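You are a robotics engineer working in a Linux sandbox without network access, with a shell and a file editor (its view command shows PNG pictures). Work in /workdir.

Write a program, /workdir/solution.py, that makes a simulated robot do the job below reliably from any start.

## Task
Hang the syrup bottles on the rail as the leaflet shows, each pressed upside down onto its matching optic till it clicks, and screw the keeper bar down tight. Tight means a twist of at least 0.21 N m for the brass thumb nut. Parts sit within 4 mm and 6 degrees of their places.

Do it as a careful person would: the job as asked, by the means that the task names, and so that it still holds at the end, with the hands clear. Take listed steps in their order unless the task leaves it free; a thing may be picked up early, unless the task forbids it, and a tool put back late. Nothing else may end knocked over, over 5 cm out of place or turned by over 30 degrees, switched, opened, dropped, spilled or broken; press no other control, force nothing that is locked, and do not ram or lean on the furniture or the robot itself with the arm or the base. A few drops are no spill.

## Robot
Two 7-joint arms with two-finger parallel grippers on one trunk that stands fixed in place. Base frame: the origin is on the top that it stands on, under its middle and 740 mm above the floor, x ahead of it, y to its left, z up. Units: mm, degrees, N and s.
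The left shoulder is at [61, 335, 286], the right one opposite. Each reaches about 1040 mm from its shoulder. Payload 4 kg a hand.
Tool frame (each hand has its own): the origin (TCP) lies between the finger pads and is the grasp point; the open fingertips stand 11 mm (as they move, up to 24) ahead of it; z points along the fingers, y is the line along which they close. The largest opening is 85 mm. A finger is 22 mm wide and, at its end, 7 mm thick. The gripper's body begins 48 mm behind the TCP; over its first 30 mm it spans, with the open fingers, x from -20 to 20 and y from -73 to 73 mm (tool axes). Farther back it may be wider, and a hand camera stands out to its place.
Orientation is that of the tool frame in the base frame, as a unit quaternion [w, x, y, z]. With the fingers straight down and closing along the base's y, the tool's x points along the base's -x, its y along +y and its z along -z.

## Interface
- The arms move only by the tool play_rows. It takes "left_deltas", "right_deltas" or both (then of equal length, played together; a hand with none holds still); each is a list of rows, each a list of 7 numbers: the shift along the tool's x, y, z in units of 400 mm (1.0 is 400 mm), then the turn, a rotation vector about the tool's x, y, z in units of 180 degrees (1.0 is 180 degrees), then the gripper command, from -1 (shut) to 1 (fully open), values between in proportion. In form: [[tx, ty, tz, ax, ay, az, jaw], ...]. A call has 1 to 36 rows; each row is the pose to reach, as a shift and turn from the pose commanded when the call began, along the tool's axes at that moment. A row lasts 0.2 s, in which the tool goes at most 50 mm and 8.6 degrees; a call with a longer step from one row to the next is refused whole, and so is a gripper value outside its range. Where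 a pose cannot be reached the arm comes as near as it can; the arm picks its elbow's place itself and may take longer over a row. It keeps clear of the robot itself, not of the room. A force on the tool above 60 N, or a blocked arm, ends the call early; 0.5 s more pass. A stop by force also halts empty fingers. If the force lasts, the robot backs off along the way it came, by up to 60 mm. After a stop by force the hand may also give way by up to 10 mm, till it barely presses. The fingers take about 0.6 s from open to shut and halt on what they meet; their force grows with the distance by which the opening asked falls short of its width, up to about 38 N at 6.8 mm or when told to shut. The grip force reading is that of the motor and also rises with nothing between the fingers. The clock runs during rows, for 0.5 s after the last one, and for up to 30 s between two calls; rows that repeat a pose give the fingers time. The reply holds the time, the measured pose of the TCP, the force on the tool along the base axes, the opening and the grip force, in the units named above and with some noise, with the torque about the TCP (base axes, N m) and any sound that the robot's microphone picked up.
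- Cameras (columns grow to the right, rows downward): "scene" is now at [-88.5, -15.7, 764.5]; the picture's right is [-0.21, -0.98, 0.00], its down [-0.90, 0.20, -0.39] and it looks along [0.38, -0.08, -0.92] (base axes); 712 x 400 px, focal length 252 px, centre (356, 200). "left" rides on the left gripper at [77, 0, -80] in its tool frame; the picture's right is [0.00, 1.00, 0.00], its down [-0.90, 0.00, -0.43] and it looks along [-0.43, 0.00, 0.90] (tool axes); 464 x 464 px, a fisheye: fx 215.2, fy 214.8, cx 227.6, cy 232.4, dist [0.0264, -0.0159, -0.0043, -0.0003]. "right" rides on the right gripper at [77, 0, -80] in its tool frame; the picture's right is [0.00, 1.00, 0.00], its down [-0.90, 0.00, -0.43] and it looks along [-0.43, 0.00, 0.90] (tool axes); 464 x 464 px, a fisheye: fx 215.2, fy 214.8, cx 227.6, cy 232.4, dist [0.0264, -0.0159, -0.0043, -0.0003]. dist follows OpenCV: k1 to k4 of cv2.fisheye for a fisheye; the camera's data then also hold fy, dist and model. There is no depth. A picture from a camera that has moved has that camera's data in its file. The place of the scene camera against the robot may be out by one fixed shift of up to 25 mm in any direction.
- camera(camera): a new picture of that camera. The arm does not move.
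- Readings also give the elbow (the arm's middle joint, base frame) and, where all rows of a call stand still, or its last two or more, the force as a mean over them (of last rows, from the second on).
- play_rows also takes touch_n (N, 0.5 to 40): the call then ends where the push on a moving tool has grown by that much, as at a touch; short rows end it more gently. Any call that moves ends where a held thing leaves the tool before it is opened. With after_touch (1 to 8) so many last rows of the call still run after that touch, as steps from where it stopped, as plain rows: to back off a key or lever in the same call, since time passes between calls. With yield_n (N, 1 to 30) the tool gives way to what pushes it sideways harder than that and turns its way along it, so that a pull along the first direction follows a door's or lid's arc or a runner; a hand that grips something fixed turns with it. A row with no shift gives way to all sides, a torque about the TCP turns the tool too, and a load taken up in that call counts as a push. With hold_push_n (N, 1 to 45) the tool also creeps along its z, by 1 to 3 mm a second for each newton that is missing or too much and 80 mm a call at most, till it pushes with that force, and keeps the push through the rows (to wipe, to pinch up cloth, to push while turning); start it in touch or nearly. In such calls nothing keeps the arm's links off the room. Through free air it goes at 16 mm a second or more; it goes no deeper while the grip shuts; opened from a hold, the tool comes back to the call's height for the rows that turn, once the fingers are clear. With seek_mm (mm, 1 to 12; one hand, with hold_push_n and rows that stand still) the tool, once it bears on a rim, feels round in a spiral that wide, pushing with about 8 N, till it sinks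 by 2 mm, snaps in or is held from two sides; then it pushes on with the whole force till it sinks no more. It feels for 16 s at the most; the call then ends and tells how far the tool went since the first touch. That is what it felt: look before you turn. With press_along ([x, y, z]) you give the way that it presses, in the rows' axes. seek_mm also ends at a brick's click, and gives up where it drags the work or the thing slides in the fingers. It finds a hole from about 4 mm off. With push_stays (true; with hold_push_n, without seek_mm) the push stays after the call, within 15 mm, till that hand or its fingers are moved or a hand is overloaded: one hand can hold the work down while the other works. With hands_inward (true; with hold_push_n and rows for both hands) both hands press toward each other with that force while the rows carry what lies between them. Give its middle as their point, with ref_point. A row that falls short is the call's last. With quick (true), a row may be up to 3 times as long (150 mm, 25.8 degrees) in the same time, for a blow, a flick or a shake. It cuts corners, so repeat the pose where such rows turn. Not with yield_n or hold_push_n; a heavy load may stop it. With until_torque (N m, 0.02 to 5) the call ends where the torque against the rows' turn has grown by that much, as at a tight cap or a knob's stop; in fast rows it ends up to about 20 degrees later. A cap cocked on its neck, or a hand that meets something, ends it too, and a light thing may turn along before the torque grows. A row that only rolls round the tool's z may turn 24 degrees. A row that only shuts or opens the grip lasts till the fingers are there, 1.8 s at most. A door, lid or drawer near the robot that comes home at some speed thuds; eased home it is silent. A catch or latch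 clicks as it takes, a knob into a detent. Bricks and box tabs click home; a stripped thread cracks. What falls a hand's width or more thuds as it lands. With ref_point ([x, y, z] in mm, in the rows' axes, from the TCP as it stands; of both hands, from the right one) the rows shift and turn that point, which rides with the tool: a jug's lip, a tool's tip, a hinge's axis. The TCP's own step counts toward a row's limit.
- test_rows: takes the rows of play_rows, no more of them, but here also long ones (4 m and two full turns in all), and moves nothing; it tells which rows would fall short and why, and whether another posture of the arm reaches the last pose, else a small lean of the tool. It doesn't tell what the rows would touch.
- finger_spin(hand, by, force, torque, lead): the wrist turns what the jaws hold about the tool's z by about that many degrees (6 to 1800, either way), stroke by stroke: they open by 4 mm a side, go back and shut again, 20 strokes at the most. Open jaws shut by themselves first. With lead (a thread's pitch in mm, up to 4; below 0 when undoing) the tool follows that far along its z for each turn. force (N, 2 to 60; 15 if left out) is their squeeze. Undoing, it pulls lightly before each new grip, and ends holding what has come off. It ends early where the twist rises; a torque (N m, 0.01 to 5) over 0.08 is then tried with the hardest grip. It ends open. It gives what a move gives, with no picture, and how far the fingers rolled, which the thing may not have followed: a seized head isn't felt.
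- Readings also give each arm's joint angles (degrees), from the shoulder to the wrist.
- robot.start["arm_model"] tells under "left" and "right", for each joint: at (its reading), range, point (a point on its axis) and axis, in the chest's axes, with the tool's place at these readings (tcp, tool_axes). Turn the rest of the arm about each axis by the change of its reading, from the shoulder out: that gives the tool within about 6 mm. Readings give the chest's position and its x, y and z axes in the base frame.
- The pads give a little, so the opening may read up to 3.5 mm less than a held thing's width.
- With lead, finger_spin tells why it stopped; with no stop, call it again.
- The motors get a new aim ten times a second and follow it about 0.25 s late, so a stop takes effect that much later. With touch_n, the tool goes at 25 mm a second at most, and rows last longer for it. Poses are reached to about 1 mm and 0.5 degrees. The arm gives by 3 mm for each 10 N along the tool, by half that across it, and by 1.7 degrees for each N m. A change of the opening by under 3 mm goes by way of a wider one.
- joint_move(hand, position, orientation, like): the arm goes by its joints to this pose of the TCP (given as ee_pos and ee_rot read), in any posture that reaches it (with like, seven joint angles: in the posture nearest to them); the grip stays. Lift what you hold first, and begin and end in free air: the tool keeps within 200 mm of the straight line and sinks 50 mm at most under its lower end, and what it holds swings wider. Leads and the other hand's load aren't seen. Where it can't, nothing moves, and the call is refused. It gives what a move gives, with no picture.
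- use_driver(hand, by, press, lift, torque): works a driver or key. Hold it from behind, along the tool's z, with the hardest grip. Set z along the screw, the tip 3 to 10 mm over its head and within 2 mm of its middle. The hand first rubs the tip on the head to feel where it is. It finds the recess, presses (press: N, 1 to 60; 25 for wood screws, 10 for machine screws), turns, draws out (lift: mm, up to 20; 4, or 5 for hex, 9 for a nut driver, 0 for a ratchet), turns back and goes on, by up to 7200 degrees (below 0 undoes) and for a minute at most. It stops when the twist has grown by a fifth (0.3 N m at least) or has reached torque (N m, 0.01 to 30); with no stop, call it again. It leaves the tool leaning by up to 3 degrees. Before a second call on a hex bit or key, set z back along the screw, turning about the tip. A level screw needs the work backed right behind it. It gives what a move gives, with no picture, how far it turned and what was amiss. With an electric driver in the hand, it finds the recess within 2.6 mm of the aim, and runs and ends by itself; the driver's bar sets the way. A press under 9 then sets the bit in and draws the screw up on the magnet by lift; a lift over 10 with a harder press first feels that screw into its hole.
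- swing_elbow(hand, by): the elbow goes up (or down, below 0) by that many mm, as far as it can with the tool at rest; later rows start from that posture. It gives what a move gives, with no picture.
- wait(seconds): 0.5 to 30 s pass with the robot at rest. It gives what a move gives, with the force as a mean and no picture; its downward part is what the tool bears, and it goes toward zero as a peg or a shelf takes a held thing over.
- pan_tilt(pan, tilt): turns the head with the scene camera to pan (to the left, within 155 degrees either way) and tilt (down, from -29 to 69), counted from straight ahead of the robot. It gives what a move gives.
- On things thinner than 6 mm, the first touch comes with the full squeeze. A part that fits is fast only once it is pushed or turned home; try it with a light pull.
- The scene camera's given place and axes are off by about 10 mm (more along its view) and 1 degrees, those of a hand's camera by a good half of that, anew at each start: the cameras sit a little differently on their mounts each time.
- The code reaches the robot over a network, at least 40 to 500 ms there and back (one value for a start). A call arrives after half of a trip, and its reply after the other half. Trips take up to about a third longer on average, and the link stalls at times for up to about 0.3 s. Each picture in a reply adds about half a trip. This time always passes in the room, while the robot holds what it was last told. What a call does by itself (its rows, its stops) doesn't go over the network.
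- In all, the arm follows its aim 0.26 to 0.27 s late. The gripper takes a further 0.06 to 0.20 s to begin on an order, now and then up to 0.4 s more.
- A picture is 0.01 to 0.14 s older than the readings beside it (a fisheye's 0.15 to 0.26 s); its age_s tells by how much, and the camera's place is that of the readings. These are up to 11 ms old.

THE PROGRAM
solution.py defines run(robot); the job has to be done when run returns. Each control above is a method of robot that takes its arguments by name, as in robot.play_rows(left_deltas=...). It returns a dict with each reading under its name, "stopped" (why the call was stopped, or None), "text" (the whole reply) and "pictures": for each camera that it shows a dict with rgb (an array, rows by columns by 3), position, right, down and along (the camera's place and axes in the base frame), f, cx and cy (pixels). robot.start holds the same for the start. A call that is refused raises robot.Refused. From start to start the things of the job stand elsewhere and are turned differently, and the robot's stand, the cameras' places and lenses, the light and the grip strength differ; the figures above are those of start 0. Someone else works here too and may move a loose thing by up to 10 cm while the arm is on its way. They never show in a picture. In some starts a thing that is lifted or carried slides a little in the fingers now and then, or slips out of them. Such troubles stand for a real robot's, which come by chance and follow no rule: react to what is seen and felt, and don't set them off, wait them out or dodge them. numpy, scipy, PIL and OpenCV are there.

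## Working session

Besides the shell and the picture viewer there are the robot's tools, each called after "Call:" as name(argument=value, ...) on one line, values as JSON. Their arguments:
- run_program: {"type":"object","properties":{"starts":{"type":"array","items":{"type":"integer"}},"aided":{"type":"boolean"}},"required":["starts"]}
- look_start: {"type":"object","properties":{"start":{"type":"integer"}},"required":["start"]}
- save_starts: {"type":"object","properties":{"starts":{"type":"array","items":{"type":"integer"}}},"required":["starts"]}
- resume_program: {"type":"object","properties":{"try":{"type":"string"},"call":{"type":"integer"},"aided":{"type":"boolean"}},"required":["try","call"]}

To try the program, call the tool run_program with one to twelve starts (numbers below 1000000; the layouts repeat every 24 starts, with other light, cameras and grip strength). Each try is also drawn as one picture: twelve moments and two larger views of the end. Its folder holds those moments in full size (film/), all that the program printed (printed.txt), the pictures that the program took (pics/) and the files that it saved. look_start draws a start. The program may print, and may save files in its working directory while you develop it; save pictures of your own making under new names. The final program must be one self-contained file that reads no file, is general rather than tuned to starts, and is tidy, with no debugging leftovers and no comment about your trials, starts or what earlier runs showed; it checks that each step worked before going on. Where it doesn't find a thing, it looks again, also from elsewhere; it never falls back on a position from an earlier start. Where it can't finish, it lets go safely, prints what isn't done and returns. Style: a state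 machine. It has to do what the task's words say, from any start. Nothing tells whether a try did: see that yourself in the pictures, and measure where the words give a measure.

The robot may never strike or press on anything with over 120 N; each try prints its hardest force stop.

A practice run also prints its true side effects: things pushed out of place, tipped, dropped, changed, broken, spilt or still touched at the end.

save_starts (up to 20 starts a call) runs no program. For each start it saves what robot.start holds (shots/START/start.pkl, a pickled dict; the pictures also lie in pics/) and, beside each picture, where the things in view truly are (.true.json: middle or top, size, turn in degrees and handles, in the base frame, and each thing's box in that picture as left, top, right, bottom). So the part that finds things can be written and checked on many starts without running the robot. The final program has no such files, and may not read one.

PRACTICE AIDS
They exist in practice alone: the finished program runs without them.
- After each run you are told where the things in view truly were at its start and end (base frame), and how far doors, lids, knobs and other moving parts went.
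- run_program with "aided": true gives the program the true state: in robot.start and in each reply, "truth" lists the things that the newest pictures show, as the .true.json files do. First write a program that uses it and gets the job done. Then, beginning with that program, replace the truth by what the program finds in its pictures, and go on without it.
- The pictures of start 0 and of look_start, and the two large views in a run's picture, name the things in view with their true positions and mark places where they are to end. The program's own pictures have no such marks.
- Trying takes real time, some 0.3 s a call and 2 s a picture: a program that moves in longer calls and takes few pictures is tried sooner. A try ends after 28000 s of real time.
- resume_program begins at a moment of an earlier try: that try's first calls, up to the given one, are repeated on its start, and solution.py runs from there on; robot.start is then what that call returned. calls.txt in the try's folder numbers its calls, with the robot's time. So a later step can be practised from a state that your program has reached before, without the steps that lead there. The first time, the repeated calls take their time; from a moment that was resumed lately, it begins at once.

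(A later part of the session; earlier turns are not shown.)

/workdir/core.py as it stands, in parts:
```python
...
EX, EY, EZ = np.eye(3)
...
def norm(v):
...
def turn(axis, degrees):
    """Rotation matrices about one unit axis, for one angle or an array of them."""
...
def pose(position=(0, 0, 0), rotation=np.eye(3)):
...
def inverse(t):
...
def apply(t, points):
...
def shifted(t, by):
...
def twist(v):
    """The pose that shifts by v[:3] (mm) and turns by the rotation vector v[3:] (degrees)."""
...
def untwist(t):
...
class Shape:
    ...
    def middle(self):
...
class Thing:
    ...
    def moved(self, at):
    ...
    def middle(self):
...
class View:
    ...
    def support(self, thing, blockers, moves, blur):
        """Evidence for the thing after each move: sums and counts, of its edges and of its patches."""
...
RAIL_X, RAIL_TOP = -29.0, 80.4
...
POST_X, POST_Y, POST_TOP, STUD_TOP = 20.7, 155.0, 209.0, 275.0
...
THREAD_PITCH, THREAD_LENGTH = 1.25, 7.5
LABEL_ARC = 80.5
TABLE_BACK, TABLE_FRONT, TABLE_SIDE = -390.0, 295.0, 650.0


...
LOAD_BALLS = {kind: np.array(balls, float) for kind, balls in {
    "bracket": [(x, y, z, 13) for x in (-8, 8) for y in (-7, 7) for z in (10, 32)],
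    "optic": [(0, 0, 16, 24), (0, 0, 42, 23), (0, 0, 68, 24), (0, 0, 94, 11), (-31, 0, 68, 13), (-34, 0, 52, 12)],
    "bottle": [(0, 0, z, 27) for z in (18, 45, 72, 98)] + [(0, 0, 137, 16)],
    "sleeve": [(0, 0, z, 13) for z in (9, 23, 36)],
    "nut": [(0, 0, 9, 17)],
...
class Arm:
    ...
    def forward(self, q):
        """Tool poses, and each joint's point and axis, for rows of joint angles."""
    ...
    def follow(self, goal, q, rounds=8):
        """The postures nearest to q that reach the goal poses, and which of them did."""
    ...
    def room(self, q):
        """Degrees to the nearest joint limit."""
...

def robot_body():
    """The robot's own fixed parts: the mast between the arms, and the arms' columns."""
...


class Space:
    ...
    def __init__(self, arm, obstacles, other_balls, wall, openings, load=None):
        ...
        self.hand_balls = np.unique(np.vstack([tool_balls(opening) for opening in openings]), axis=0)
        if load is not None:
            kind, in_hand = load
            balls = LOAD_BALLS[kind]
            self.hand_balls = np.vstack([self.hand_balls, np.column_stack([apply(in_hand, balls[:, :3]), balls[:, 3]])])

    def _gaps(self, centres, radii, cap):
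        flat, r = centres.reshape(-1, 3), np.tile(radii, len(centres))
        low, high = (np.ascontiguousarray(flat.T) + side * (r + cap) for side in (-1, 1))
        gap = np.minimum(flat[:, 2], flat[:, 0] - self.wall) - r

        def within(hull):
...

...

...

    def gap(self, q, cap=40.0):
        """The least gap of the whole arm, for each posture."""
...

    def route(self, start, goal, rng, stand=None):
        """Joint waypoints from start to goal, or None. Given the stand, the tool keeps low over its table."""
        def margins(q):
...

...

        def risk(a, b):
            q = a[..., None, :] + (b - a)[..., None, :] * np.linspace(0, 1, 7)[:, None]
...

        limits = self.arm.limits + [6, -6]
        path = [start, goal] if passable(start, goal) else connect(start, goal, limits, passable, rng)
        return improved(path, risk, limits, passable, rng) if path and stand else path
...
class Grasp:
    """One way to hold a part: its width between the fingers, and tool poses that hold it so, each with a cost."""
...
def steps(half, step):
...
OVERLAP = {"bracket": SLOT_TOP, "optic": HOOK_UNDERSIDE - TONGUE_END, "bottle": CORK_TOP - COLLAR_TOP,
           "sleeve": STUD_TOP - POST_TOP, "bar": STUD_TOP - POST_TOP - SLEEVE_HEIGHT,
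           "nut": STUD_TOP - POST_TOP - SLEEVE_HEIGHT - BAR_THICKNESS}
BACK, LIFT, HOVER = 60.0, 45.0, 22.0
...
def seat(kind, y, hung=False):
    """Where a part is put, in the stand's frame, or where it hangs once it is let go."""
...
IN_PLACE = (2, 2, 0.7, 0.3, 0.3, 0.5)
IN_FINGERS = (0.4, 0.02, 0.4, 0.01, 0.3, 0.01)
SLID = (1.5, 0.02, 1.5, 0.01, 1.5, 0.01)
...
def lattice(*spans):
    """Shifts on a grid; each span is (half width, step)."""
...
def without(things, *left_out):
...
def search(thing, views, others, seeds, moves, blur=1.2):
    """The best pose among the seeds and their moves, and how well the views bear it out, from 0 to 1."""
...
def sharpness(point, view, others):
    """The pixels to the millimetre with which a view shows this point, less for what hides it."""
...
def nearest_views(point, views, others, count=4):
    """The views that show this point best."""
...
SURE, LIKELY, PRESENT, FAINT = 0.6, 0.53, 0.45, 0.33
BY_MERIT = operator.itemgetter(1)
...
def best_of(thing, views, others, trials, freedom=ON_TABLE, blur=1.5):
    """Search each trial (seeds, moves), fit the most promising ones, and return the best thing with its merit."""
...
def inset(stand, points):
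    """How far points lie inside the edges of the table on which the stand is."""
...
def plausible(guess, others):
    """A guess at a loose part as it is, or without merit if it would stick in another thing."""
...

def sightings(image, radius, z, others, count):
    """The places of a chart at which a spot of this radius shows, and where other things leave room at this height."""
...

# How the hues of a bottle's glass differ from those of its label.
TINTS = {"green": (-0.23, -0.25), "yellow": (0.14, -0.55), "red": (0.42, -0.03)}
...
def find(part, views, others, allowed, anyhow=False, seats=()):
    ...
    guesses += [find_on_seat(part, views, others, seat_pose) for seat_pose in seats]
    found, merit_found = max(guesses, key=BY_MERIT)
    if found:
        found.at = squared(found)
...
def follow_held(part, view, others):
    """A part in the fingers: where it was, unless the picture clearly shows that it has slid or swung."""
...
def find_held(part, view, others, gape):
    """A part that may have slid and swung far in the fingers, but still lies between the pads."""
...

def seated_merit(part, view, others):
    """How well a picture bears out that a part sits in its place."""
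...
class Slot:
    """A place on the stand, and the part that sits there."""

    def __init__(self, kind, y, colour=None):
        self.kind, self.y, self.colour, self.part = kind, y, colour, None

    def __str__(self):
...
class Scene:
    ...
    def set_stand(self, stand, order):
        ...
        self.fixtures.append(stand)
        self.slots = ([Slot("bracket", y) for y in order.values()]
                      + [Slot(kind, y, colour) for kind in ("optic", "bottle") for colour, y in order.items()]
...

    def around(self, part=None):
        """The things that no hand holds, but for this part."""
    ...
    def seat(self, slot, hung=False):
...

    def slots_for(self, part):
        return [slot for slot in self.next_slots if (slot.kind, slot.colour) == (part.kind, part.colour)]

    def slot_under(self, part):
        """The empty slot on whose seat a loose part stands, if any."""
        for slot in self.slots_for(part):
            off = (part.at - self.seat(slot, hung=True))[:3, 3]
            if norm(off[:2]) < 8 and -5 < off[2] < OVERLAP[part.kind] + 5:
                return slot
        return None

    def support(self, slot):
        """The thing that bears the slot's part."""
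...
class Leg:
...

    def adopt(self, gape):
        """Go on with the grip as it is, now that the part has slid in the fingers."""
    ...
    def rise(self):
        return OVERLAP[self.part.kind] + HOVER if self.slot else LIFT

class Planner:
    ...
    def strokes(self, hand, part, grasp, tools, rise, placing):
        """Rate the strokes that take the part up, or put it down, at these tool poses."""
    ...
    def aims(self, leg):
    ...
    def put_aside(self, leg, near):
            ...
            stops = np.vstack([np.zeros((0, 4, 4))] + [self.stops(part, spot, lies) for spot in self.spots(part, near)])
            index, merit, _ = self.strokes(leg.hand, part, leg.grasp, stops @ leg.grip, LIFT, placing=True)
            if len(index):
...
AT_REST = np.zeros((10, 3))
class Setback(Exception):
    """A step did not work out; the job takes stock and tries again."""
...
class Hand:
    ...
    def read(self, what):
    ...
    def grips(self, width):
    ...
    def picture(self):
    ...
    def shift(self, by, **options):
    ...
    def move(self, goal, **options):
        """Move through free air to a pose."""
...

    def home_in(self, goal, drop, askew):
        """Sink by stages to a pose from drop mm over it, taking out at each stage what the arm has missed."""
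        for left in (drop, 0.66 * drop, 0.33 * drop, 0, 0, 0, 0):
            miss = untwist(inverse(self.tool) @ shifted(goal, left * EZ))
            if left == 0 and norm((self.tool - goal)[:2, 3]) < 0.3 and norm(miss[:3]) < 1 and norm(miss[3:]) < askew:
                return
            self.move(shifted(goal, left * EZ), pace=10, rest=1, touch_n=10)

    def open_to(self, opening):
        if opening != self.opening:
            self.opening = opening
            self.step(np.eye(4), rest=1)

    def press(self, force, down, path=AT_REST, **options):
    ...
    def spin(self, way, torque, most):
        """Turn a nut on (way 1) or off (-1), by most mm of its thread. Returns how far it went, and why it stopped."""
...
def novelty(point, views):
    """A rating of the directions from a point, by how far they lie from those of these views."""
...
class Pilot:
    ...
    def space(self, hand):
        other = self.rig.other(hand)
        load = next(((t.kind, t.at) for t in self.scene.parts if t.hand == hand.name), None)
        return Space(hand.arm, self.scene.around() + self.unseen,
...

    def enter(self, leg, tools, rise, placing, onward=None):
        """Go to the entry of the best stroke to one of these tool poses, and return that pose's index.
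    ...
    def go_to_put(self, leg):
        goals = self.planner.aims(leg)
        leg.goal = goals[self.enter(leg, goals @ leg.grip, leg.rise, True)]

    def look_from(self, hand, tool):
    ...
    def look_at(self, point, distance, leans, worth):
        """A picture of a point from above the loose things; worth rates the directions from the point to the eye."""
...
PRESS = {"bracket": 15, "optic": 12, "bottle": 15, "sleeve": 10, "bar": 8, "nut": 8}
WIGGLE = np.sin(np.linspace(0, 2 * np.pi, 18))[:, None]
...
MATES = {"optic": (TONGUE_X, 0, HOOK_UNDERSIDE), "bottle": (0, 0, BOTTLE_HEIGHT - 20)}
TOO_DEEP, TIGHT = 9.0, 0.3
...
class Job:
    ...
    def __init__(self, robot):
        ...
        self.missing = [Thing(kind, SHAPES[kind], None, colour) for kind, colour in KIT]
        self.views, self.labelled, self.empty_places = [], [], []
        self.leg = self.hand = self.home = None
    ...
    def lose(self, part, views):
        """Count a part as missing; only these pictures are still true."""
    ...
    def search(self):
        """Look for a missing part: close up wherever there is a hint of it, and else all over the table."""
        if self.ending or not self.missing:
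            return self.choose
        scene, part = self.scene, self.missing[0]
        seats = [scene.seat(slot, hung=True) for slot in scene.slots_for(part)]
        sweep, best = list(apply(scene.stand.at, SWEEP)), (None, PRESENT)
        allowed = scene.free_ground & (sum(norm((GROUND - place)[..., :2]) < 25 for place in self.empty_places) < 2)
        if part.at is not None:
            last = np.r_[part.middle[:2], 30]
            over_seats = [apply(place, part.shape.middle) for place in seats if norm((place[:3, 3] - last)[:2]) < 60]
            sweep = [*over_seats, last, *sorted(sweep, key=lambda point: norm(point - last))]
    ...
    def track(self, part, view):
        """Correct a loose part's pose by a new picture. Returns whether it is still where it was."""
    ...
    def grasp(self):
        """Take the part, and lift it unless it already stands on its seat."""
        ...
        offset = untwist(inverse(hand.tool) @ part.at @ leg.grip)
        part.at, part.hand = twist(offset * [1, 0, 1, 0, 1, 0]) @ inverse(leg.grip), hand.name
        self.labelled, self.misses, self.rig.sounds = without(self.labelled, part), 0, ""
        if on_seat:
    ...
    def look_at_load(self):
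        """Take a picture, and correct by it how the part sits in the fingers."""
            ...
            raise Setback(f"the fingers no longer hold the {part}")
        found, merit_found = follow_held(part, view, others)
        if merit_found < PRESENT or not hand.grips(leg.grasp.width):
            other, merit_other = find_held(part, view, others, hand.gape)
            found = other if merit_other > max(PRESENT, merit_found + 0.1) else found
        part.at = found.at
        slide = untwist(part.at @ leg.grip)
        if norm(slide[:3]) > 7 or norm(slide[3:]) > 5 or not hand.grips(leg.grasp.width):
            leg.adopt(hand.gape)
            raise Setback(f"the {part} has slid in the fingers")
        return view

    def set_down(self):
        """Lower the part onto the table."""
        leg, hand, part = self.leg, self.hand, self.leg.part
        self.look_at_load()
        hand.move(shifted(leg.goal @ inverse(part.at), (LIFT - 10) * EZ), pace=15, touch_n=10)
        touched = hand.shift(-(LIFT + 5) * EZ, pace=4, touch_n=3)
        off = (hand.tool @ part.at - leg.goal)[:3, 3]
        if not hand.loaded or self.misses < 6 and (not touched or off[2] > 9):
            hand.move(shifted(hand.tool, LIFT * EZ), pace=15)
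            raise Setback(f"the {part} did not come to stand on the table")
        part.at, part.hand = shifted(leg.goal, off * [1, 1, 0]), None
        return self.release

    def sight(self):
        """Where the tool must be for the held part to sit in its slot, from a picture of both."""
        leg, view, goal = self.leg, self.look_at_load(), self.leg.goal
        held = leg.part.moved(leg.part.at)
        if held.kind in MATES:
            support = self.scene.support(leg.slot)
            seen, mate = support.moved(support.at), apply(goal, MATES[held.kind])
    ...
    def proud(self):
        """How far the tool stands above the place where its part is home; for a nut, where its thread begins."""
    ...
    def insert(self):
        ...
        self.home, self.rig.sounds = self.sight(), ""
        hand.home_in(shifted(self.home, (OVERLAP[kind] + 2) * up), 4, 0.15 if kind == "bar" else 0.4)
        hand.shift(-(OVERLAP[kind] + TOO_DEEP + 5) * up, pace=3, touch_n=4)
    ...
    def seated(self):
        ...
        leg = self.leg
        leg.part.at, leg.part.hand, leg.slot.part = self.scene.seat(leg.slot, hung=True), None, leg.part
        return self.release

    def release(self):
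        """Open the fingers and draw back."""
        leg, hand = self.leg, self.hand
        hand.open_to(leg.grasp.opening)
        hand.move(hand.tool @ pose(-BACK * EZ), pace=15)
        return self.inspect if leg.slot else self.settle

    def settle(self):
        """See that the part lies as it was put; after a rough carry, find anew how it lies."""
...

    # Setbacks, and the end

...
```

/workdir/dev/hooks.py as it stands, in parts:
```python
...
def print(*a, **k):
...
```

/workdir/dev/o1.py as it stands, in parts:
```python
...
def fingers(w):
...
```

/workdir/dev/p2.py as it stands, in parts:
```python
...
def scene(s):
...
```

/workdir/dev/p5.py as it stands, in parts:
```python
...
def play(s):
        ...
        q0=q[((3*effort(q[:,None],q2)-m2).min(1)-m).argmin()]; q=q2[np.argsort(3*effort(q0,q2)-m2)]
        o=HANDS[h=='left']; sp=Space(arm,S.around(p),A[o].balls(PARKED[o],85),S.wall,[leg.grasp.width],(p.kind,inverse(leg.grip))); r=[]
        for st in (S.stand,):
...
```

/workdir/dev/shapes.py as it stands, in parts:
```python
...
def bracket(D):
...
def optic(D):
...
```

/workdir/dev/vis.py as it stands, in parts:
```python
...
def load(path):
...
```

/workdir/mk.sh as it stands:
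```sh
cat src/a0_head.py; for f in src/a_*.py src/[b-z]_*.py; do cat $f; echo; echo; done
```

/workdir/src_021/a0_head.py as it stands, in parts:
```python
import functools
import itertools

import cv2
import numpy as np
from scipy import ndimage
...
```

```bash
cd /workdir && grep -n "class Thing" -A36 src/*.py | cut -d- -f3- ; cat src/a_math.py src/a0_head.py; sed -n 1,135p src/e_arm.py
```

```text
src/c_view.py:6:class Thing:
    """A shape at a pose (in the base frame, or in that of the hand that holds it), with views that show it there."""

    def __init__(self, kind, shape, at, colour=None, hand=None):
        self.kind, self.shape, self.at, self.colour, self.hand = kind, shape, at, colour, hand
        self.views = []

    def __str__(self):
        return f"{self.colour} {self.kind}" if self.colour else self.kind

    def tone(self, name):
        return self.colour if name == "own" else name

    def moved(self, at):
        return Thing(self.kind, self.shape, at, self.colour, self.hand)

    @property
    def middle(self):
        return apply(self.at, self.shape.middle)

    @property
    def pivot(self):
        """The frame in which its pose is corrected."""
        return np.eye(4) if self.hand else upright(*self.middle, yaw_of(self.at))


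class Camera:
    """What is learnt of a hand's camera: how it sits off its mount, how its arm's readings are off, the table's hue."""

    def __init__(self, hand):
        self.hand, self.mount, self.offset, self.table_hue = hand, np.eye(4), np.zeros(3), -0.28


def sample(image, pixels, how=cv2.INTER_LINEAR):
    flat = np.asarray(pixels, np.float32).reshape(-1, 2)
    rows = np.zeros((len(flat) // 1024 + 1, 1024, 2), np.float32)
    rows.reshape(-1, 2)[:len(flat)] = flat
EX, EY, EZ = np.eye(3)
HANDS = ("left", "right")


def norm(v):
    return np.sqrt(np.einsum("...i,...i", v, v))


def unit(v):
    v = np.asarray(v, float)
    return v / (norm(v)[..., None] + 1e-12)


def wrap(angle, period=360.0):
    return (angle + period / 2) % period - period / 2


def turn(axis, degrees):
    """Rotation matrices about one unit axis, for one angle or an array of them."""
    k = np.array([[0, -axis[2], axis[1]], [axis[2], 0, -axis[0]], [-axis[1], axis[0], 0]])
    a = np.radians(np.asarray(degrees, float))[..., None, None]
    return np.eye(3) + np.sin(a) * k + (1 - np.cos(a)) * (k @ k)


def pose(position=(0, 0, 0), rotation=np.eye(3)):
    position, rotation = np.asarray(position, float), np.asarray(rotation, float)
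    out = np.zeros(np.broadcast_shapes(position.shape[:-1], rotation.shape[:-2]) + (4, 4))
    out[..., :3, :3], out[..., :3, 3], out[..., 3, 3] = rotation, position, 1
    return out


def upright(x, y, z=0.0, yaw=0.0):
    return pose((x, y, z), turn(EZ, yaw))


def inverse(t):
    return np.linalg.inv(t)


def apply(t, points):
    return np.asarray(points, float) @ np.swapaxes(t[..., :3, :3], -1, -2) + (
        t[..., None, :3, 3] if t.ndim > 2 else t[:3, 3])


def shifted(t, by):
    out = np.array(t)
    out[..., :3, 3] += by
    return out


def twist(v):
    """The pose that shifts by v[:3] (mm) and turns by the rotation vector v[3:] (degrees)."""
    return pose(v[:3], Rotation.from_rotvec(v[3:], degrees=True).as_matrix())


def untwist(t):
    return np.r_[t[:3, 3], Rotation.from_matrix(t[:3, :3]).as_rotvec(degrees=True)]


def between(a, b, share):
    """The pose that lies this share of the straight way from a to b."""
    return a @ twist(untwist(inverse(a) @ b) * share)


def yaw_of(t):
    return float(np.degrees(np.arctan2(t[1, 0], t[0, 0])))


def angle_between(a, b):
    return np.degrees(np.arccos(np.clip(np.sum(unit(a) * unit(b), axis=-1), -1, 1)))
import contextlib
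import copy
import functools
import itertools
import operator

import cv2
import numpy as np
from scipy import ndimage
from scipy.spatial.distance import cdist
from scipy.spatial.transform import Rotation

FULL_OPENING = 85.0


def fingertip(opening):
    """How far the fingertips stand ahead of the TCP at this opening."""
    return float(np.sqrt(57.15 ** 2 - (opening / 2 - 5.5) ** 2) - 33.0)


def gripper(hand, opening):
    """The gripper, as far as it stands in its camera's way."""
    h, t, s = opening / 2, fingertip(opening), Shape()
    for side in (1, -1):
        s.box((-11, 11), (side * h, side * (h + 6.9)), (t - 38, t - 2.5), edges="")
        s.box((-10, 10), (side * (h + 6.9), side * (h + 16)), (t - 50, t - 9), edges="")
        s.box((-19, 19), (side * (h - 6), side * (h + 30)), (t - 80, t - 39), edges="")
        s.box((-20, 20), (side * 8, side * (h + 30)), (-90, t - 59), edges="")
    s.box((-38, 38), (-45, 45), (-160, -68), edges="")
    return Thing("gripper", s, np.eye(4), hand=hand)


def pads(hand):
    """The edges of the open finger pads that the hand's camera sees."""
    s, tip, root = Shape(1.5), 7.5, -26.9
    for inner, rubber, outer in np.outer((1, -1), (42.9, 44.4, 49.5)):
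        for x, y in ((-11, inner), (11, rubber), (11, outer)):
            s.line((x, y, tip - 4), (x, y, root + 4))
        for z in (tip, root):
            s.line((11, rubber, z), (11, outer, z))
        s.line((-8, inner, root + 0.2), (8, inner, root))
    s.corners = s.points
    return Thing("pads", s, np.eye(4), hand=hand)


def tool_balls(opening):
    """Balls (x, y, z, radius) that hold the hand, with a margin that grows away from the fingertips."""
    h, t = opening / 2, fingertip(opening)
    finger = [(x, h + 3.5, t - 4.5, 5) for x in (-7, 0, 7)]
    finger += [(x, h + 7.5, t - z, 9.5) for x in (-3.5, 3.5) for z in (16, 31)]
    finger += [(x, h + 15, t - 53, 16) for x in (-4, 4)]
    finger += [(0, h / 2 + 41, -60, 19), (0, 60, -82, 18), (0, 46, -102, 20), (0, h / 2 + 9, -62, 20)]
    body = [(0, 0, -98, 42), (0, 0, -130, 45), (0, 0, -165, 50), (0, 0, -205, 50), (0, 0, -250, 50),
            (78, 0, -90, 21), (87, 0, -112, 22), (52, 0, -112, 17), (-40, 0, -92, 27), (-40, 0, -122, 27),
            (52, 22, -180, 34), (52, -22, -180, 34)]
    return np.array(finger + [(x, -y, z, r) for x, y, z, r in finger] + body, float)


class Arm:
    """One arm's joints: where they put the tool and the links, and which readings reach a pose."""

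    UPPER, FORE, HAND = 420.8, 314.4, 309.5
    LINK_RADII = np.array([58] * 2 + [56] * 5 + [58] * 2 + [54] * 3 + [50] * 3, float)

    def __init__(self, hand, start):
        model, chest = start["arm_model"][hand], np.array(start["chest position"])
        self.at, self.limits = np.array(model["at"]), np.array(model["range"], float)
        self.points, self.axes = np.array(model["point"]) + chest, unit(model["axis"])
        self.tcp = np.array(model["tcp"]) + chest
        self.tool_axes = Rotation.from_matrix(np.array(model["tool_axes"]).T).as_matrix()
        self.side = 1 if hand == "left" else -1
        self.signs = np.array([-self.side, 1, self.side, 1, self.side, 1, self.side])
        self.shoulder = np.array([*self.points[0, :2], self.points[1, 2]])

    def forward(self, q):
        """Tool poses, and each joint's point and axis, for rows of joint angles."""
        q = np.atleast_2d(q)
        r, t = np.broadcast_to(np.eye(3), (len(q), 3, 3)), np.zeros((len(q), 3))
        points, axes = np.empty((2, len(q), 7, 3))
        for i in range(7):
            points[:, i], axes[:, i] = r @ self.points[i] + t, r @ self.axes[i]
            r = r @ turn(self.axes[i], q[:, i] - self.at[i])
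            t = points[:, i] - r @ self.points[i]
        return pose(r @ self.tcp + t, r @ self.tool_axes), points, axes

    def links(self, q):
        """Tool poses and the centres of the link balls: shoulder, upper arm, elbow, forearm, wrist."""
        tool, p, a = self.forward(q)
        shoulder, elbow, wrist = p[:, 1], p[:, 3], p[:, 5]
        centres = [shoulder + 14 * a[:, 1], shoulder - 14 * a[:, 1]]
        centres += [shoulder + (elbow - shoulder) * s / 6 for s in range(1, 6)]
        centres += [elbow + 14 * a[:, 3], elbow - 14 * a[:, 3]]
        centres += [elbow + (wrist - elbow) * s / 5 for s in range(1, 5)]
        centres += [wrist + 14 * a[:, 5], wrist - 14 * a[:, 5]]
        return tool, np.stack(centres, 1)

    def balls(self, q, opening):
        """Balls (x, y, z, radius) that hold the whole arm in one posture."""
        (tool,), (links,) = self.links(q)
        own = tool_balls(opening)
        return np.vstack([np.column_stack([links, self.LINK_RADII]), np.column_stack([apply(tool, own[:, :3]), own[:, 3]])])

    def follow(self, goal, q, rounds=8):
        """The postures nearest to q that reach the goal poses, and which of them did."""
        q = np.array(np.atleast_2d(q), float)
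        for left in range(rounds, -1, -1):
            tool, points, axes = self.forward(q)
            spin = Rotation.from_matrix(goal[..., :3, :3] @ tool[:, :3, :3].transpose(0, 2, 1)).as_rotvec()
            miss = np.hstack([(goal[..., :3, 3] - tool[:, :3, 3]) / 300, spin])
            worst = np.abs(miss).max(1)
            if not left or worst.max() < 3e-4:
                return q, worst < 2e-3
            j = np.concatenate([np.cross(axes, tool[:, None, :3, 3] - points) / 300, axes], 2)
            step = (j @ np.linalg.solve(j.transpose(0, 2, 1) @ j + 3e-4 * np.eye(6), miss[..., None]))[..., 0]
            q += np.degrees(step * np.minimum(1, 0.4 / (np.abs(step).max(1, keepdims=True) + 1e-9)))

    def room(self, q):
        """Degrees to the nearest joint limit."""
        return np.minimum(q - self.limits[:, 0], self.limits[:, 1] - q).min(-1)

    def postures(self, goals, swings=np.arange(-100, 101, 20)):
        """Postures for each goal pose over the elbow's swing, with the index of the goal that each one reaches."""
        index = np.repeat(np.arange(len(goals)), len(swings))
        swing = np.radians(np.tile(swings, len(goals)))[:, None]
        wrist = (goals[:, :3, 3] - self.HAND * goals[:, :3, 2] - self.shoulder)[index]
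        span, along = norm(wrist)[:, None], unit(wrist)
        cosine = np.clip((self.UPPER ** 2 + span ** 2 - self.FORE ** 2) / (2 * self.UPPER * span), -1, 0.999)
        up = unit(EZ - along * along[:, 2:])
        upper = cosine * along + np.sqrt(1 - cosine ** 2) * (np.cos(swing) * up + np.sin(swing) * np.cross(along, up))

        def aim(v):
            return np.degrees([np.arctan2(v[:, 1], v[:, 0]), np.arccos(np.clip(v[:, 2], -1, 1))])

        a1, a2 = aim(upper)
        frame = turn(EZ, a1) @ turn(EY, a2)
        a3, a4 = aim(np.einsum("nji,nj->ni", frame, unit(wrist - self.UPPER * upper)))
        rest = (frame @ turn(EZ, a3) @ turn(EY, a4)).transpose(0, 2, 1) @ goals[index, :3, :3]
        a = np.column_stack([a1, a2, a3, a4, *aim(rest[:, :, 2]), np.degrees(np.arctan2(-rest[:, 2, 1], rest[:, 2, 0]))])
        a = np.vstack([a, a * [1, -1, 1, 1, 1, 1, 1] + [180, 0, 180, 0, 0, 0, 0]])
        a = np.vstack([a, a * [1, 1, 1, 1, 1, -1, 1] + [0, 0, 0, 0, 180, 0, 180]])
        q, index = wrap(a * self.signs), np.tile(index, 4)
        keep = (self.room(q) > 0) & (np.tile(span[:, 0], 4) < self.UPPER + self.FORE)
        q, index = q[keep], index[keep]
        if not len(q):
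            return q, index
        q, reached = self.follow(goals[index], q, rounds=5)
        return q[reached], index[reached]
```

```bash
cd /workdir && export OMP_NUM_THREADS=1 OPENBLAS_NUM_THREADS=1 && cat > dev/e1.py <<'EOF'
from dev.ed import *
sub('c_view','''    """A shape at a pose (in the base frame, or in that of the hand that holds it), with views that show it there."""
''','''    """A shape at a pose (in the base frame, or in that of the hand that holds it), with views that show it there.

    A held part whose pose is in doubt may hang anyhow within slack mm of the TCP.
    """
''')
sub('c_view',"        self.views = []\n","        self.views, self.slack = [], 0.0\n")
sub('f_plan','def robot_body','''MARGIN, SLIDE = 22.0, 40.0


def robot_body''')
sub('f_plan','''        if load is not None:
            kind, in_hand = load
            balls = LOAD_BALLS[kind]
            self.hand_balls = np.vstack([self.hand_balls, np.column_stack([apply(in_hand, balls[:, :3]), balls[:, 3]])])
''','''        if load:
            balls = LOAD_BALLS[load.kind]
            balls = np.column_stack([apply(load.at, balls[:, :3]), balls[:, 3]])
            self.hand_balls = np.vstack([self.hand_balls, balls])
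            self.load_balls = np.vstack([balls, (0, 0, 0, load.slack)])
''')
sub('f_plan','''    def gap(self, q, cap=40.0):''','''    def slide_gap(self, tools):
        """The least gap that the load would have if it slid down in the fingers, for each tool pose."""
        return self._gaps(apply(tools, self.load_balls[:, :3]) - SLIDE * EZ, self.load_balls[:, 3], MARGIN + 2)

    def gap(self, q, cap=40.0):''')
cut('f_plan','''        """Joint waypoints from start''','''        def risk(a, b)''','''        """Joint waypoints from start to goal, or None. Given the stand, a load is carried with care, over its table."""
        def margins(q):
            if not stand:
                return self.gap(q)[:, None]
            tools = self.arm.forward(q)[0]
            return np.column_stack([self.gap(q), self.slide_gap(tools), inset(stand, tools[:, :3, 3]) / 4])

        def wanted(q):
            """Full margins, but for the stretches near the ends, which may lie in a tight place."""
            gain = 0.6 * np.maximum(np.abs(q[:, None] - ends).max(2) - 8, 0)[..., None]
            if stand:
                away = cdist(*[self.arm.forward(some)[0][:, :3, 3] for some in (q, ends)])[..., None]
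                gain = np.maximum(gain, 0.25 * (away - 15)) * [1, 1.6, 0.4]
            return np.minimum((at_ends + gain).min(1), MARGIN)

        def passable(a, b):
            share = np.linspace(0, 1, int(np.abs(b - a) @ [10, 12, 8, 8, 4, 5, 2] / 45) + 3)[:, None]
            return all((margins(q) >= wanted(q)).all() for q in (a + (b - a) * share[2::4], a + (b - a) * share))

''')
sub('f_plan','''        limits = self.arm.limits + [6, -6]
''','''        ends, limits = np.array([start, goal]), self.arm.limits + [6, -6]
        at_ends = margins(ends) - 2
''')
sub('n_pilot',"load = next(((t.kind, t.at) for t in self.scene.parts if t.hand == hand.name), None)","load = next((part for part in self.scene.parts if part.hand == hand.name), None)")
sub('n_pilot','''    def enter(self''','''    def lift_clear(self, hand):
        """Lift a load straight up until there is room under it, as far as the arm is free to."""
        space, heights = self.space(hand), np.arange(0, 121, 10)
        tools = shifted(np.tile(hand.tool, (len(heights), 1, 1)), heights[:, None] * EZ)
        q, reached = hand.arm.follow(tools, np.tile(hand.joints, (len(heights), 1)))
        gaps = space.gap(q, cap=10.0)
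        free = np.logical_and.accumulate(reached & (hand.arm.room(q) > 6) & (gaps > gaps[0] - 1))
        height = heights[np.where(free, space.slide_gap(tools), -np.inf).argmax()]
        if height:
            hand.shift(height * EZ, pace=15, touch_n=8)

    def enter(self''')
sub('n_pilot','''        goals = self.planner.aims(leg)
''','''        goals = self.planner.aims(leg)
        self.lift_clear(self.rig.hands[leg.hand])
''')
cut('l_planner','    def adopt','    @property','''    def adopt(self, gape, sure):
        """Go on with the grip as it is, now that the part has slid in the fingers."""
        part = self.part
        self.grip, part.slack = inverse(part.at), part.slack if sure else min(part.shape.radius, 60)
        self.grasp = Grasp(gape, 20, [(self.grip, 0)], self.grasp.seats and sure and part.kind != "nut")

''')
sub('l_planner',"+ HOVER if self.slot else LIFT","+ HOVER if self.slot else LIFT + self.part.slack")
sub('l_planner',"self.strokes(leg.hand, part, leg.grasp, stops @ leg.grip, LIFT, placing=True)","self.strokes(leg.hand, part, leg.grasp, stops @ leg.grip, LIFT + part.slack, placing=True)")
cut('p_job','''        found, merit_found = follow_held(part, view, others)''','''    def sight''','''        found, merit_found = follow_held(part, view, others)
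        sure = hand.grips(leg.grasp.width)
        if not sure or merit_found < PRESENT and not part.slack:
            other, merit_other = find_held(part, view, others, hand.gape)
            if merit_other > max(PRESENT, merit_found + 0.1):
                found, sure = other, False
        part.at = found.at
        slide = untwist(part.at @ leg.grip)
        if not sure or (norm(slide[:3]) > 7 or norm(slide[3:]) > 5) and not part.slack:
            leg.adopt(hand.gape, sure)
            raise Setback(f"the {part} has slid in the fingers")
        return view

    def set_down(self):
        """Lower the part until it touches the table."""
        leg, hand, part = self.leg, self.hand, self.leg.part
        self.look_at_load()
        tool = leg.goal @ (leg.grip if part.slack else inverse(part.at))
        hand.move(shifted(tool, (leg.rise - 10) * EZ), pace=15, touch_n=10)
        touched = hand.shift(-(leg.rise + 5 + part.slack) * EZ, pace=4, touch_n=3)
        off = (hand.tool - tool)[:3, 3]
        if not hand.loaded or not part.slack and (not touched or off[2] > 9):
            leg.adopt(hand.gape, sure=False)
            raise Setback(f"the {part} did not come to stand on the table")
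        part.at, part.hand = shifted(leg.goal, off * [1, 1, 0]), None
        return self.release

''')
sub('dev/p5.py',"(p.kind,inverse(leg.grip))); r=[]","""p.moved(inverse(leg.grip))); r=[]
        heights=np.arange(0,121,10); tools=shifted(np.tile(arm.forward(q0)[0][0],(13,1,1)),heights[:,None]*EZ); qq,reached=arm.follow(tools,np.tile(q0,(13,1))); gaps=sp.gap(qq,cap=10.)
        free=np.logical_and.accumulate(reached&(arm.room(qq)>6)&(gaps>gaps[0]-1)); k=np.where(free,sp.slide_gap(tools),-np.inf).argmax(); q0=qq[k]; r.append('lift %3d'%heights[k])""")
EOF
python -m dev.e1; sh mk.sh > core.py; python dev/lint.py core.py | tail -3; time python -m dev.p5 12 8 0 22
```

```text
undefined set()
unused []
long lines 28 max 130
12 bracket r~ from  111 lift  30 | n6 in 111 z  96 zmean  86 len  340 2s
12 bracket r* from  190 lift  30 | n5 in 190 z 137 zmean 110 len  475 2s
12 bracket l* from  140 lift  30 | n5 in 140 z 123 zmean 106 len  191 1s
12 bracket l* from  185 lift  30 | n4 in 185 z 125 zmean 112 len  210 1s
12 optic   r* from  122 lift  30 | n6 in 122 z 127 zmean 120 len  394 2s
12 optic   r* from  100 lift  30 | n5 in 100 z 127 zmean 118 len  449 1s
12 optic   r~ from  314 lift  30 | n3 in 308 z 127 zmean 116 len   92 0s
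12 optic   r* from  308 lift  30 | n5 in 197 z 127 zmean 123 len  368 1s
12 bottle  l~ from   85 lift  30 | n3 in  85 z 158 zmean 143 len   82 1s
12 bottle  l* from   95 lift  30 | n6 in  94 z 225 zmean 201 len  583 2s
12 bottle  l~ from  178 lift  30 | n3 in 175 z 151 zmean 136 len   32 0s
12 bottle  l* from  175 lift  30 | n5 in 175 z 219 zmean 181 len  367 1s
12 bottle  l~ from  286 lift  30 | n3 in 175 z 151 zmean 139 len  145 0s
12 bottle  l* from  175 lift  30 | n5 in 175 z 219 zmean 169 len  318 1s
12 sleeve  r* from  125 lift  30 | n3 in 125 z 319 zmean 233 len  469 1s
12 sleeve  r* from  299 lift  30 | n4 in 234 z 319 zmean 215 len  326 1s
12 bar     r* from   51 lift  40 | n4 in  51 z 301 zmean 208 len  331 1s
12 nut     r* from  250 lift  30 | n4 in 186 z 306 zmean 198 len  714 1s
12 nut     l* from  152 lift  30 | n3 in 116 z 306 zmean 231 len  357 1s
8 bracket r* from  168 lift  30 | n3 in 168 z 123 zmean 103 len  193 0s
8 bracket l* from  195 lift  30 | n6 in 195 z 123 zmean 105 len  172 2s
8 bracket r~ from  128 lift  30 | n3 in  89 z 206 zmean 138 len  458 1s
8 bracket l* from  155 lift  30 | n4 in 155 z 123 zmean 106 len  213 1s
8 optic   r* from   62 lift  30 | n5 in  62 z 169 zmean 145 len  285 1s
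8 optic   r* from  151 lift  30 | n3 in 151 z 171 zmean 146 len  382 0s
8 optic   r~ from  263 lift  30 | n2 in 263 z 126 zmean 112 len   48 0s
8 optic   r* from  283 lift  30 | n4 in 163 z 175 zmean 147 len  407 1s
8 bottle  r~ from  212 lift  30 | n2 in 212 z 151 zmean 135 len   96 0s
8 bottle  l* from  270 lift  30 | n6 in 190 z 250 zmean 203 len  544 1s
8 bottle  l~ from   60 lift  30 | n4 in  60 z 151 zmean 141 len  177 1s
8 bottle  l* from   94 lift  30 | n5 in  94 z 219 zmean 165 len  486 1s
8 bottle  r~ from  318 lift  30 | n4 in 310 z 151 zmean 143 len  104 1s
8 bottle  l* from  310 lift  30 | n5 in 189 z 219 zmean 157 len  365 1s
8 sleeve  r* from  190 lift  30 | n3 in 182 z 319 zmean 220 len  564 1s
8 sleeve  r* from  151 lift  30 | n4 in 151 z 319 zmean 217 len  426 1s
8 bar     r* from   51 lift  40 | n4 in  51 z 301 zmean 211 len  335 1s
8 nut     r* from  151 lift  30 | n5 in 149 z 306 zmean 199 len  440 1s
8 nut     l* from  167 lift  30 | n3 in 166 z 306 zmean 231 len  333 0s
0 bracket r* from  179 lift  30 | n4 in 179 z 123 zmean 110 len  193 1s
0 bracket r* from   65 lift  30 | n5 in  65 z 203 zmean 160 len  549 1s
0 bracket l* from  272 lift  30 | n4 in 272 z 142 zmean 122 len  186 2s
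0 optic   r~ from  301 lift  30 | n3 in 264 z 127 zmean 113 len  106 0s
0 optic   r* from  264 lift  30 | n5 in 206 z 235 zmean 183 len  423 1s
0 optic   l* from  127 lift  30 | n5 in 127 z 200 zmean 152 len  465 1s
0 optic   l* from  187 lift  30 | n6 in 172 z 153 zmean 134 len  253 2s
0 bottle  l~ from  228 lift  30 | n3 in 145 z 151 zmean 138 len  115 0s
0 bottle  l* from  145 lift  30 | none 5s
0 bottle  l~ from  185 lift  30 | n3 in  86 z 195 zmean 166 len  324 1s
0 bottle  l* from  105 lift  30 | n5 in 103 z 219 zmean 194 len  498 1s
0 bottle  r~ from  209 lift  30 | n3 in 209 z 151 zmean 138 len   51 0s
0 bottle  l* from  245 lift  30 | n5 in 206 z 219 zmean 168 len  293 1s
0 sleeve  l* from   29 lift  40 | n3 in  29 z 320 zmean 230 len  431 1s
0 sleeve  r* from  127 lift  30 | n3 in 127 z 319 zmean 237 len  363 1s
0 bar     l* from   85 lift  40 | n3 in  86 z 301 zmean 220 len  293 1s
0 nut     r* from  281 lift  30 | n4 in 274 z 306 zmean 251 len  542 1s
0 nut     l* from  190 lift  20 | n3 in 152 z 306 zmean 221 len  392 1s
22 bracket l* from  159 lift  30 | n3 in 159 z 123 zmean 112 len  258 1s
22 bracket r* from   99 lift  30 | n4 in  93 z 168 zmean 148 len  551 1s
22 bracket r~ from  295 lift  30 | n3 in 150 z  96 zmean  82 len  160 0s
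22 bracket r* from  150 lift  30 | n7 in  97 z 183 zmean 147 len  798 2s
22 optic   l* from  208 lift  30 | n6 in 208 z 327 zmean 224 len  599 2s
22 optic   l* from  186 lift  30 | n5 in 186 z 135 zmean 125 len  302 1s
22 optic   r* from  136 lift  30 | n4 in 136 z 127 zmean 123 len  337 1s
22 bottle  l~ from   96 lift  30 | n4 in  96 z 151 zmean 139 len   52 1s
22 bottle  l* from  115 lift  30 | n5 in 113 z 275 zmean 235 len  586 2s
22 bottle  r~ from  328 lift  30 | n5 in 127 z 233 zmean 174 len  634 1s
22 bottle  r* from  135 lift  30 | n5 in 135 z 219 zmean 178 len  396 1s
22 bottle  r~ from  140 lift  30 | n2 in 140 z 151 zmean 135 len   48 0s
22 bottle  l* from  175 lift  30 | n5 in 158 z 219 zmean 154 len  436 1s
22 sleeve  r* from  288 lift  30 | n3 in 201 z 323 zmean 253 len  616 1s
22 sleeve  r* from   66 lift  30 | n3 in  66 z 319 zmean 228 len  345 1s
22 bar     r* from   35 lift  40 | n3 in  35 z 301 zmean 230 len  349 1s
22 nut     r* from  185 lift  30 | n3 in 151 z 308 zmean 227 len  452 1s
22 nut     r* from  267 lift  30 | n4 in 267 z 306 zmean 212 len  305 2s
real	1m36.071s
user	3m7.122s
sys	0m2.373s
```

```bash
cd /workdir && python3 - <<'EOF'
import glob,re,collections
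import numpy as np
D=collections.defaultdict(list); S=collections.defaultdict(list); P=collections.defaultdict(list); K=collections.Counter()
for f in sorted(glob.glob('runs/02[34]*/log.txt')):
    kind=None; F=[]
    for l in open(f):
        if l.startswith('approach'): kind=re.search('bracket|optic|bottle|sleeve|bar|nut',l)[0]
        if l.startswith('align'): F=[]
        m=re.search(r"touch_n': 10\} pos .*? F \[(.*?)\]",l)
        if m: F.append([float(x) for x in m[1].split()])
        if 'home_in' in l and len(F)>1: F=np.array(F); D[kind].append(round((F[1:,2]-F[0,2]).max(),1)); F=[]
        if l.startswith('   seated'): S[kind].append(float(l.split()[1]))
        if l.startswith('   proud'): P[kind].append(float(l.split()[1]))
        if 'seek_mm' in l: K[kind]+=1
for k in D: print(k,len(D[k]),'seeks',K[k],'dF',sorted(map(float,D[k]))[-6:],'seated',sorted(S[k])[:6],'proud',sorted(P[k])[:5],sorted(P[k])[-8:])
EOF
```

```text
bracket 48 seeks 2 dF [1.4, 1.4, 1.4, 1.5, 2.0, 2.0] seated [0.56, 0.56, 0.6, 0.6, 0.61, 0.61] proud [-1.3, -1.0, -0.9, -0.9, -0.8] [0.8, 2.9, 3.4, 4.2, 4.5, 16.7, 18.1, 19.2]
optic 51 seeks 7 dF [1.4, 1.4, 1.5, 1.5, 1.6, 1.8] seated [0.67, 0.67, 0.7, 0.7, 0.71, 0.71] proud [-2.9, -2.7, -1.9, -1.7, -1.7] [19.5, 19.5, 19.6, 19.6, 19.6, 19.8, 19.9, 20.3]
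bottle 43 seeks 1 dF [1.1, 1.2, 1.3, 1.4, 1.5, 20.9] seated [0.59, 0.59, 0.6, 0.6, 0.6, 0.6] proud [-47.0, -5.5, -2.8, -1.9, -1.7] [-0.4, -0.4, -0.3, -0.2, -0.0, -0.0, -0.0, 0.1]
sleeve 27 seeks 0 dF [1.0, 1.0, 1.1, 1.2, 1.3, 1.9] seated [0.47, 0.48, 0.48, 0.5, 0.52, 0.52] proud [-0.5, -0.3, -0.2, -0.2, -0.1] [1.0, 1.1, 1.7, 6.4, 12.3, 17.9, 25.3, 31.8]
bar 13 seeks 2 dF [1.1, 1.2, 1.2, 1.4, 1.9, 1.9] seated [0.67, 0.72, 0.74, 0.74, 0.75, 0.76] proud [-1.9, -1.9, -0.8, -0.7, -0.5] [-0.3, -0.3, -0.3, -0.2, -0.1, 0.0, 0.1, 0.2]
nut 25 seeks 3 dF [0.8, 1.0, 1.5, 1.5, 1.5, 1.7] seated [0.48, 0.49, 0.57, 0.59, 0.6, 0.6] proud [-0.9, -0.9, -0.8, -0.7, -0.7] [0.0, 0.1, 0.1, 0.1, 0.1, 0.2, 0.2, 0.3]
```

```bash
cd /workdir && export OMP_NUM_THREADS=1 OPENBLAS_NUM_THREADS=1 && cat > dev/e1.py <<'EOF'
from dev.ed import *
sub('f_plan',"def _gaps(self, centres, radii, cap):","def _gaps(self, centres, radii, cap, floor=0.0):")
sub('f_plan',"np.minimum(flat[:, 2], flat","np.minimum(flat[:, 2] - floor, flat")
sub('f_plan','''        """The least gap that the load would have if it slid down in the fingers, for each tool pose."""
        return self._gaps(apply(tools, self.load_balls[:, :3]) - SLIDE * EZ, self.load_balls[:, 3], MARGIN + 2)
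''','''        """The load's least gap to other things if it should slide down in the fingers, for each tool pose."""
        centres = apply(tools, self.load_balls[:, :3]) - SLIDE * EZ
        return self._gaps(centres, self.load_balls[:, 3], cap=MARGIN + 2, floor=-1.4 * MARGIN)
''')
cut('m_rig','    def home_in','    def open_to','''    def home_in(self, goal, drop, askew):
        """Sink by stages to a pose from drop mm over it, taking out what the arm misses. Returns whether the way was free."""
        borne = self.read("ft_force")[2]
        for left in (drop, 0.66 * drop, 0.33 * drop, 0, 0, 0, 0):
            miss = untwist(inverse(self.tool) @ shifted(goal, left * EZ))
            if left == 0 and norm((self.tool - goal)[:2, 3]) < 0.3 and norm(miss[:3]) < 1 and norm(miss[3:]) < askew:
                break
            self.move(shifted(goal, left * EZ), pace=10, rest=1, touch_n=10)
            if self.read("ft_force")[2] > borne + 5:
                return False
        return True

''')
cut('p_job','''        hand.home_in(shifted(self.home''','''    def seated''','''        free = hand.home_in(shifted(self.home, (OVERLAP[kind] + 2) * up), 4, 0.15 if kind == "bar" else 0.4)
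        if kind in MATES and not free:
            self.leg.adopt(hand.gape, sure=False)
            return self.back_out
        hand.shift(-(OVERLAP[kind] + TOO_DEEP + 5) * up, pace=3, touch_n=4)
        if hand.loaded and self.proud() > max(OVERLAP[kind] - 10, 3):
            hand.press(PRESS[kind], -up, seek_mm=4)
        return self.press

    def press(self):
        """Press the part home: straight at first, then with a wiggle, or harder for a bottle's click."""
        leg, hand, kind = self.leg, self.hand, self.leg.part.kind
        wiggle = np.vstack([2.5 * WIGGLE * leg.goal[:3, 0], 1.5 * WIGGLE * leg.goal[:3, 1]])
        firm = 35 if kind == "bottle" else PRESS[kind]
        for force, path, deepest in ((PRESS[kind], AT_REST, TOO_DEEP), (firm, AT_REST, 4), (firm, wiggle, 4)):
            if not hand.loaded or self.proud() < -deepest:
                leg.adopt(hand.gape, sure=False)
                break
            hand.press(force, -leg.up, path)
            clicked = "snap" in self.rig.sounds or "click" in self.rig.sounds
            allowed = 3 if kind != "bottle" or clicked else 1.5 if force == firm else -99
            if hand.grips(leg.grasp.width) and -TOO_DEEP < self.proud() < allowed:
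                return self.screw if kind == "nut" else self.seated
        return self.back_out

    def screw(self):
        """Run the nut down its stud until it is tight on the bar; if it does not get there, run it off again."""
        hand, way = self.hand, self.proud() + THREAD_LENGTH
        gone, stopped = hand.spin(1, TIGHT, 2 * THREAD_LENGTH)
        if "torque asked" in stopped and gone > way - 2.5:
            return self.seated
        hand.spin(-1, 2 * TIGHT, min(gone + THREAD_LENGTH - way, THREAD_LENGTH) + THREAD_PITCH)
        return self.back_out

    def back_out(self):
        """Draw the part off a seat on which it has not gone home."""
        leg, hand = self.leg, self.hand
        hand.shift((leg.rise - (hand.tool - self.home)[:3, 3] @ leg.up) * leg.up, pace=5, touch_n=20)
        raise Setback(f"the {leg.part} did not go home")

''')
sub('p_job','''hung=True), None, leg.part
        return self.release''','''hung=True), None, leg.part
        self.doubted.append(leg.slot)
        return self.release''')
cut('p_job','''        return self.inspect if leg.slot else self.settle''','''    # Setbacks''','''        self.views = [hand.picture()]
        return self.inspect if leg.slot else self.settle

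    def settle(self):
        """See that the part lies as it was put; after a rough carry, find anew how it lies."""
        if self.leg.rough:
            self.lose(self.leg.part, self.views)
        else:
            self.track(self.leg.part, self.views[0])
        return self.search

    def inspect(self):
        """See that a part sits in its slot, from more than one place if the first one leaves a doubt."""
        slot = self.doubted.pop()
        if slot.part is None:
            return self.search
        part, others = slot.part, without(self.scene.things, slot.part)
        views = [view for view in self.views[-1:] if sharpness(part.middle, view, others) > 0.5]
        while not views or seated_merit(part, views[-1], others) < PRESENT:
            if len(views) == 3:
                print(f"The {part} has not stayed in its place.")
                self.lose(part, self.views)
                self.doubted += filter(None, [slot.below])
                break
            views.append(self.pilot.look_at(part.middle, 200, (-25, -10, 5), novelty(part.middle, views)))
            self.views.append(views[-1])
        return self.search

''')
sub('p_job','''        if self.ending or not self.missing:
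            return self.choose
        scene, part = self.scene, self.missing[0]
        seats = [scene.seat(slot, hung=True) for slot in scene.slots_for(part)]
''','''        if self.ending or not self.missing + self.doubted:
            return self.choose
        if self.doubted:
            return self.inspect
        scene, part, seats = self.scene, self.missing[0], []
''')
sub('p_job','''            last = np.r_[part.middle[:2], 30]
''','''            last, seats = np.r_[part.middle[:2], 30], [scene.seat(slot, hung=True) for slot in scene.slots_for(part)]
''')
sub('p_job',"self.views, self.labelled, self.empty_places = [], [], []","self.views, self.labelled, self.empty_places, self.doubted = [], [], [], []")
sub('p_job','''        leg, hand = self.leg, self.hand
        if leg and leg.part.hand and hand.loaded:
            return self.retry
''','''        leg, hand = self.leg, self.hand
        if leg and leg.part.hand:
            self.doubted = self.scene.topmost
            if hand.loaded:
                return self.retry
''')
sub('p_job',"        part.at, part.hand = twist(offset * [1, 0, 1, 0, 1, 0]) @ inverse(leg.grip), hand.name\n","        part.at, part.hand, part.slack = twist(offset * [1, 0, 1, 0, 1, 0]) @ inverse(leg.grip), hand.name, 0.0\n")
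sub('p_job',"support = self.scene.support(leg.slot)","support = leg.slot.below.part")
sub('k_scene','''    """A place on the stand, and the part that sits there."""

    def __init__(self, kind, y, colour=None):
        self.kind, self.y, self.colour, self.part = kind, y, colour, None
''','''    """A place on the stand, the slot of the part on which it hangs, and the part that sits there."""

    def __init__(self, kind, y, colour=None, below=None):
        self.kind, self.y, self.colour, self.below, self.part = kind, y, colour, below, None
''')
cut('k_scene','        self.slots = ([Slot("bracket"','    @property','''        brackets = [Slot("bracket", y) for y in order.values()]
        optics = [Slot("optic", bracket.y, colour, bracket) for bracket, colour in zip(brackets, order)]
        bottles = [Slot("bottle", optic.y, optic.colour, optic) for optic in optics]
        sleeves, nuts = ([Slot(kind, -POST_Y), Slot(kind, POST_Y)] for kind in ("sleeve", "nut"))
        self.slots = brackets + optics + bottles + sleeves + [Slot("bar", 0.0)] + nuts

''')
cut('k_scene','    def slots_for','    @property\n    def free_ground','''    def slots_for(self, part):
        return [slot for slot in self.slots if (slot.kind, slot.colour, slot.part) == (part.kind, part.colour, None)]

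    def slot_under(self, part):
        """The empty slot on whose seat a loose part stands, if any."""
        for slot in self.slots_for(part):
            off = (part.at - self.seat(slot, hung=True))[:3, 3]
            if norm(off[:2]) < 8 and -5 < off[2] < OVERLAP[part.kind] + 5:
                return slot
        return None

''')
sub('k_scene','''    def around(self''','''    @property
    def topmost(self):
        """The slots of the last parts that were hung on the rail, one for each place along it."""
        return list({slot.y: slot for slot in self.slots if slot.part and slot.kind in ON_RAIL}.values())

    def around(self''')
sub('d_parts',"LABEL_ARC = 80.5\n","LABEL_ARC = 80.5\nON_RAIL = (\"bracket\", \"optic\", \"bottle\")\n")
sub('i_find','''# How the hues of a bottle''','''def find_on_rail(part, views, others, seat_pose):
    """A part that has been pushed along the rail."""
    near = nearest_views(apply(seat_pose, part.shape.middle), views, others, 3)
    about = pose(shifted(seat_pose, (RAIL_TOP - seat_pose[2, 3]) * EZ)[:3, 3])
    trials = [([about @ pose(rotation=turn(EX, tilt)) @ inverse(about) @ shifted(seat_pose, 5 * EZ)],
               lattice((0, 1), (80, 2), (5, 2.5))) for tilt in steps(16, 8)]
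    return plausible(best_of(part, near, others, trials, ALONG_RAIL), [t for t in others if t.kind == part.kind] + others[:1])


# How the hues of a bottle''')
sub('i_find','''    found, merit_found = max(guesses, key=BY_MERIT)
''','''    if part.kind in ON_RAIL[:2] and max(guesses, key=BY_MERIT)[1] < SURE:
        guesses += [find_on_rail(part, views, others, seat_pose) for seat_pose in seats]
    found, merit_found = max(guesses, key=BY_MERIT)
''')
sub('h_fit',"IN_FINGERS =","ALONG_RAIL = (1, 10, 3, 8, 1, 1)\nIN_FINGERS =")
EOF
python -m dev.e1; sh mk.sh > core.py; python dev/lint.py core.py | tail -3
```

```text
undefined set()
unused []
long lines 30 max 130
```

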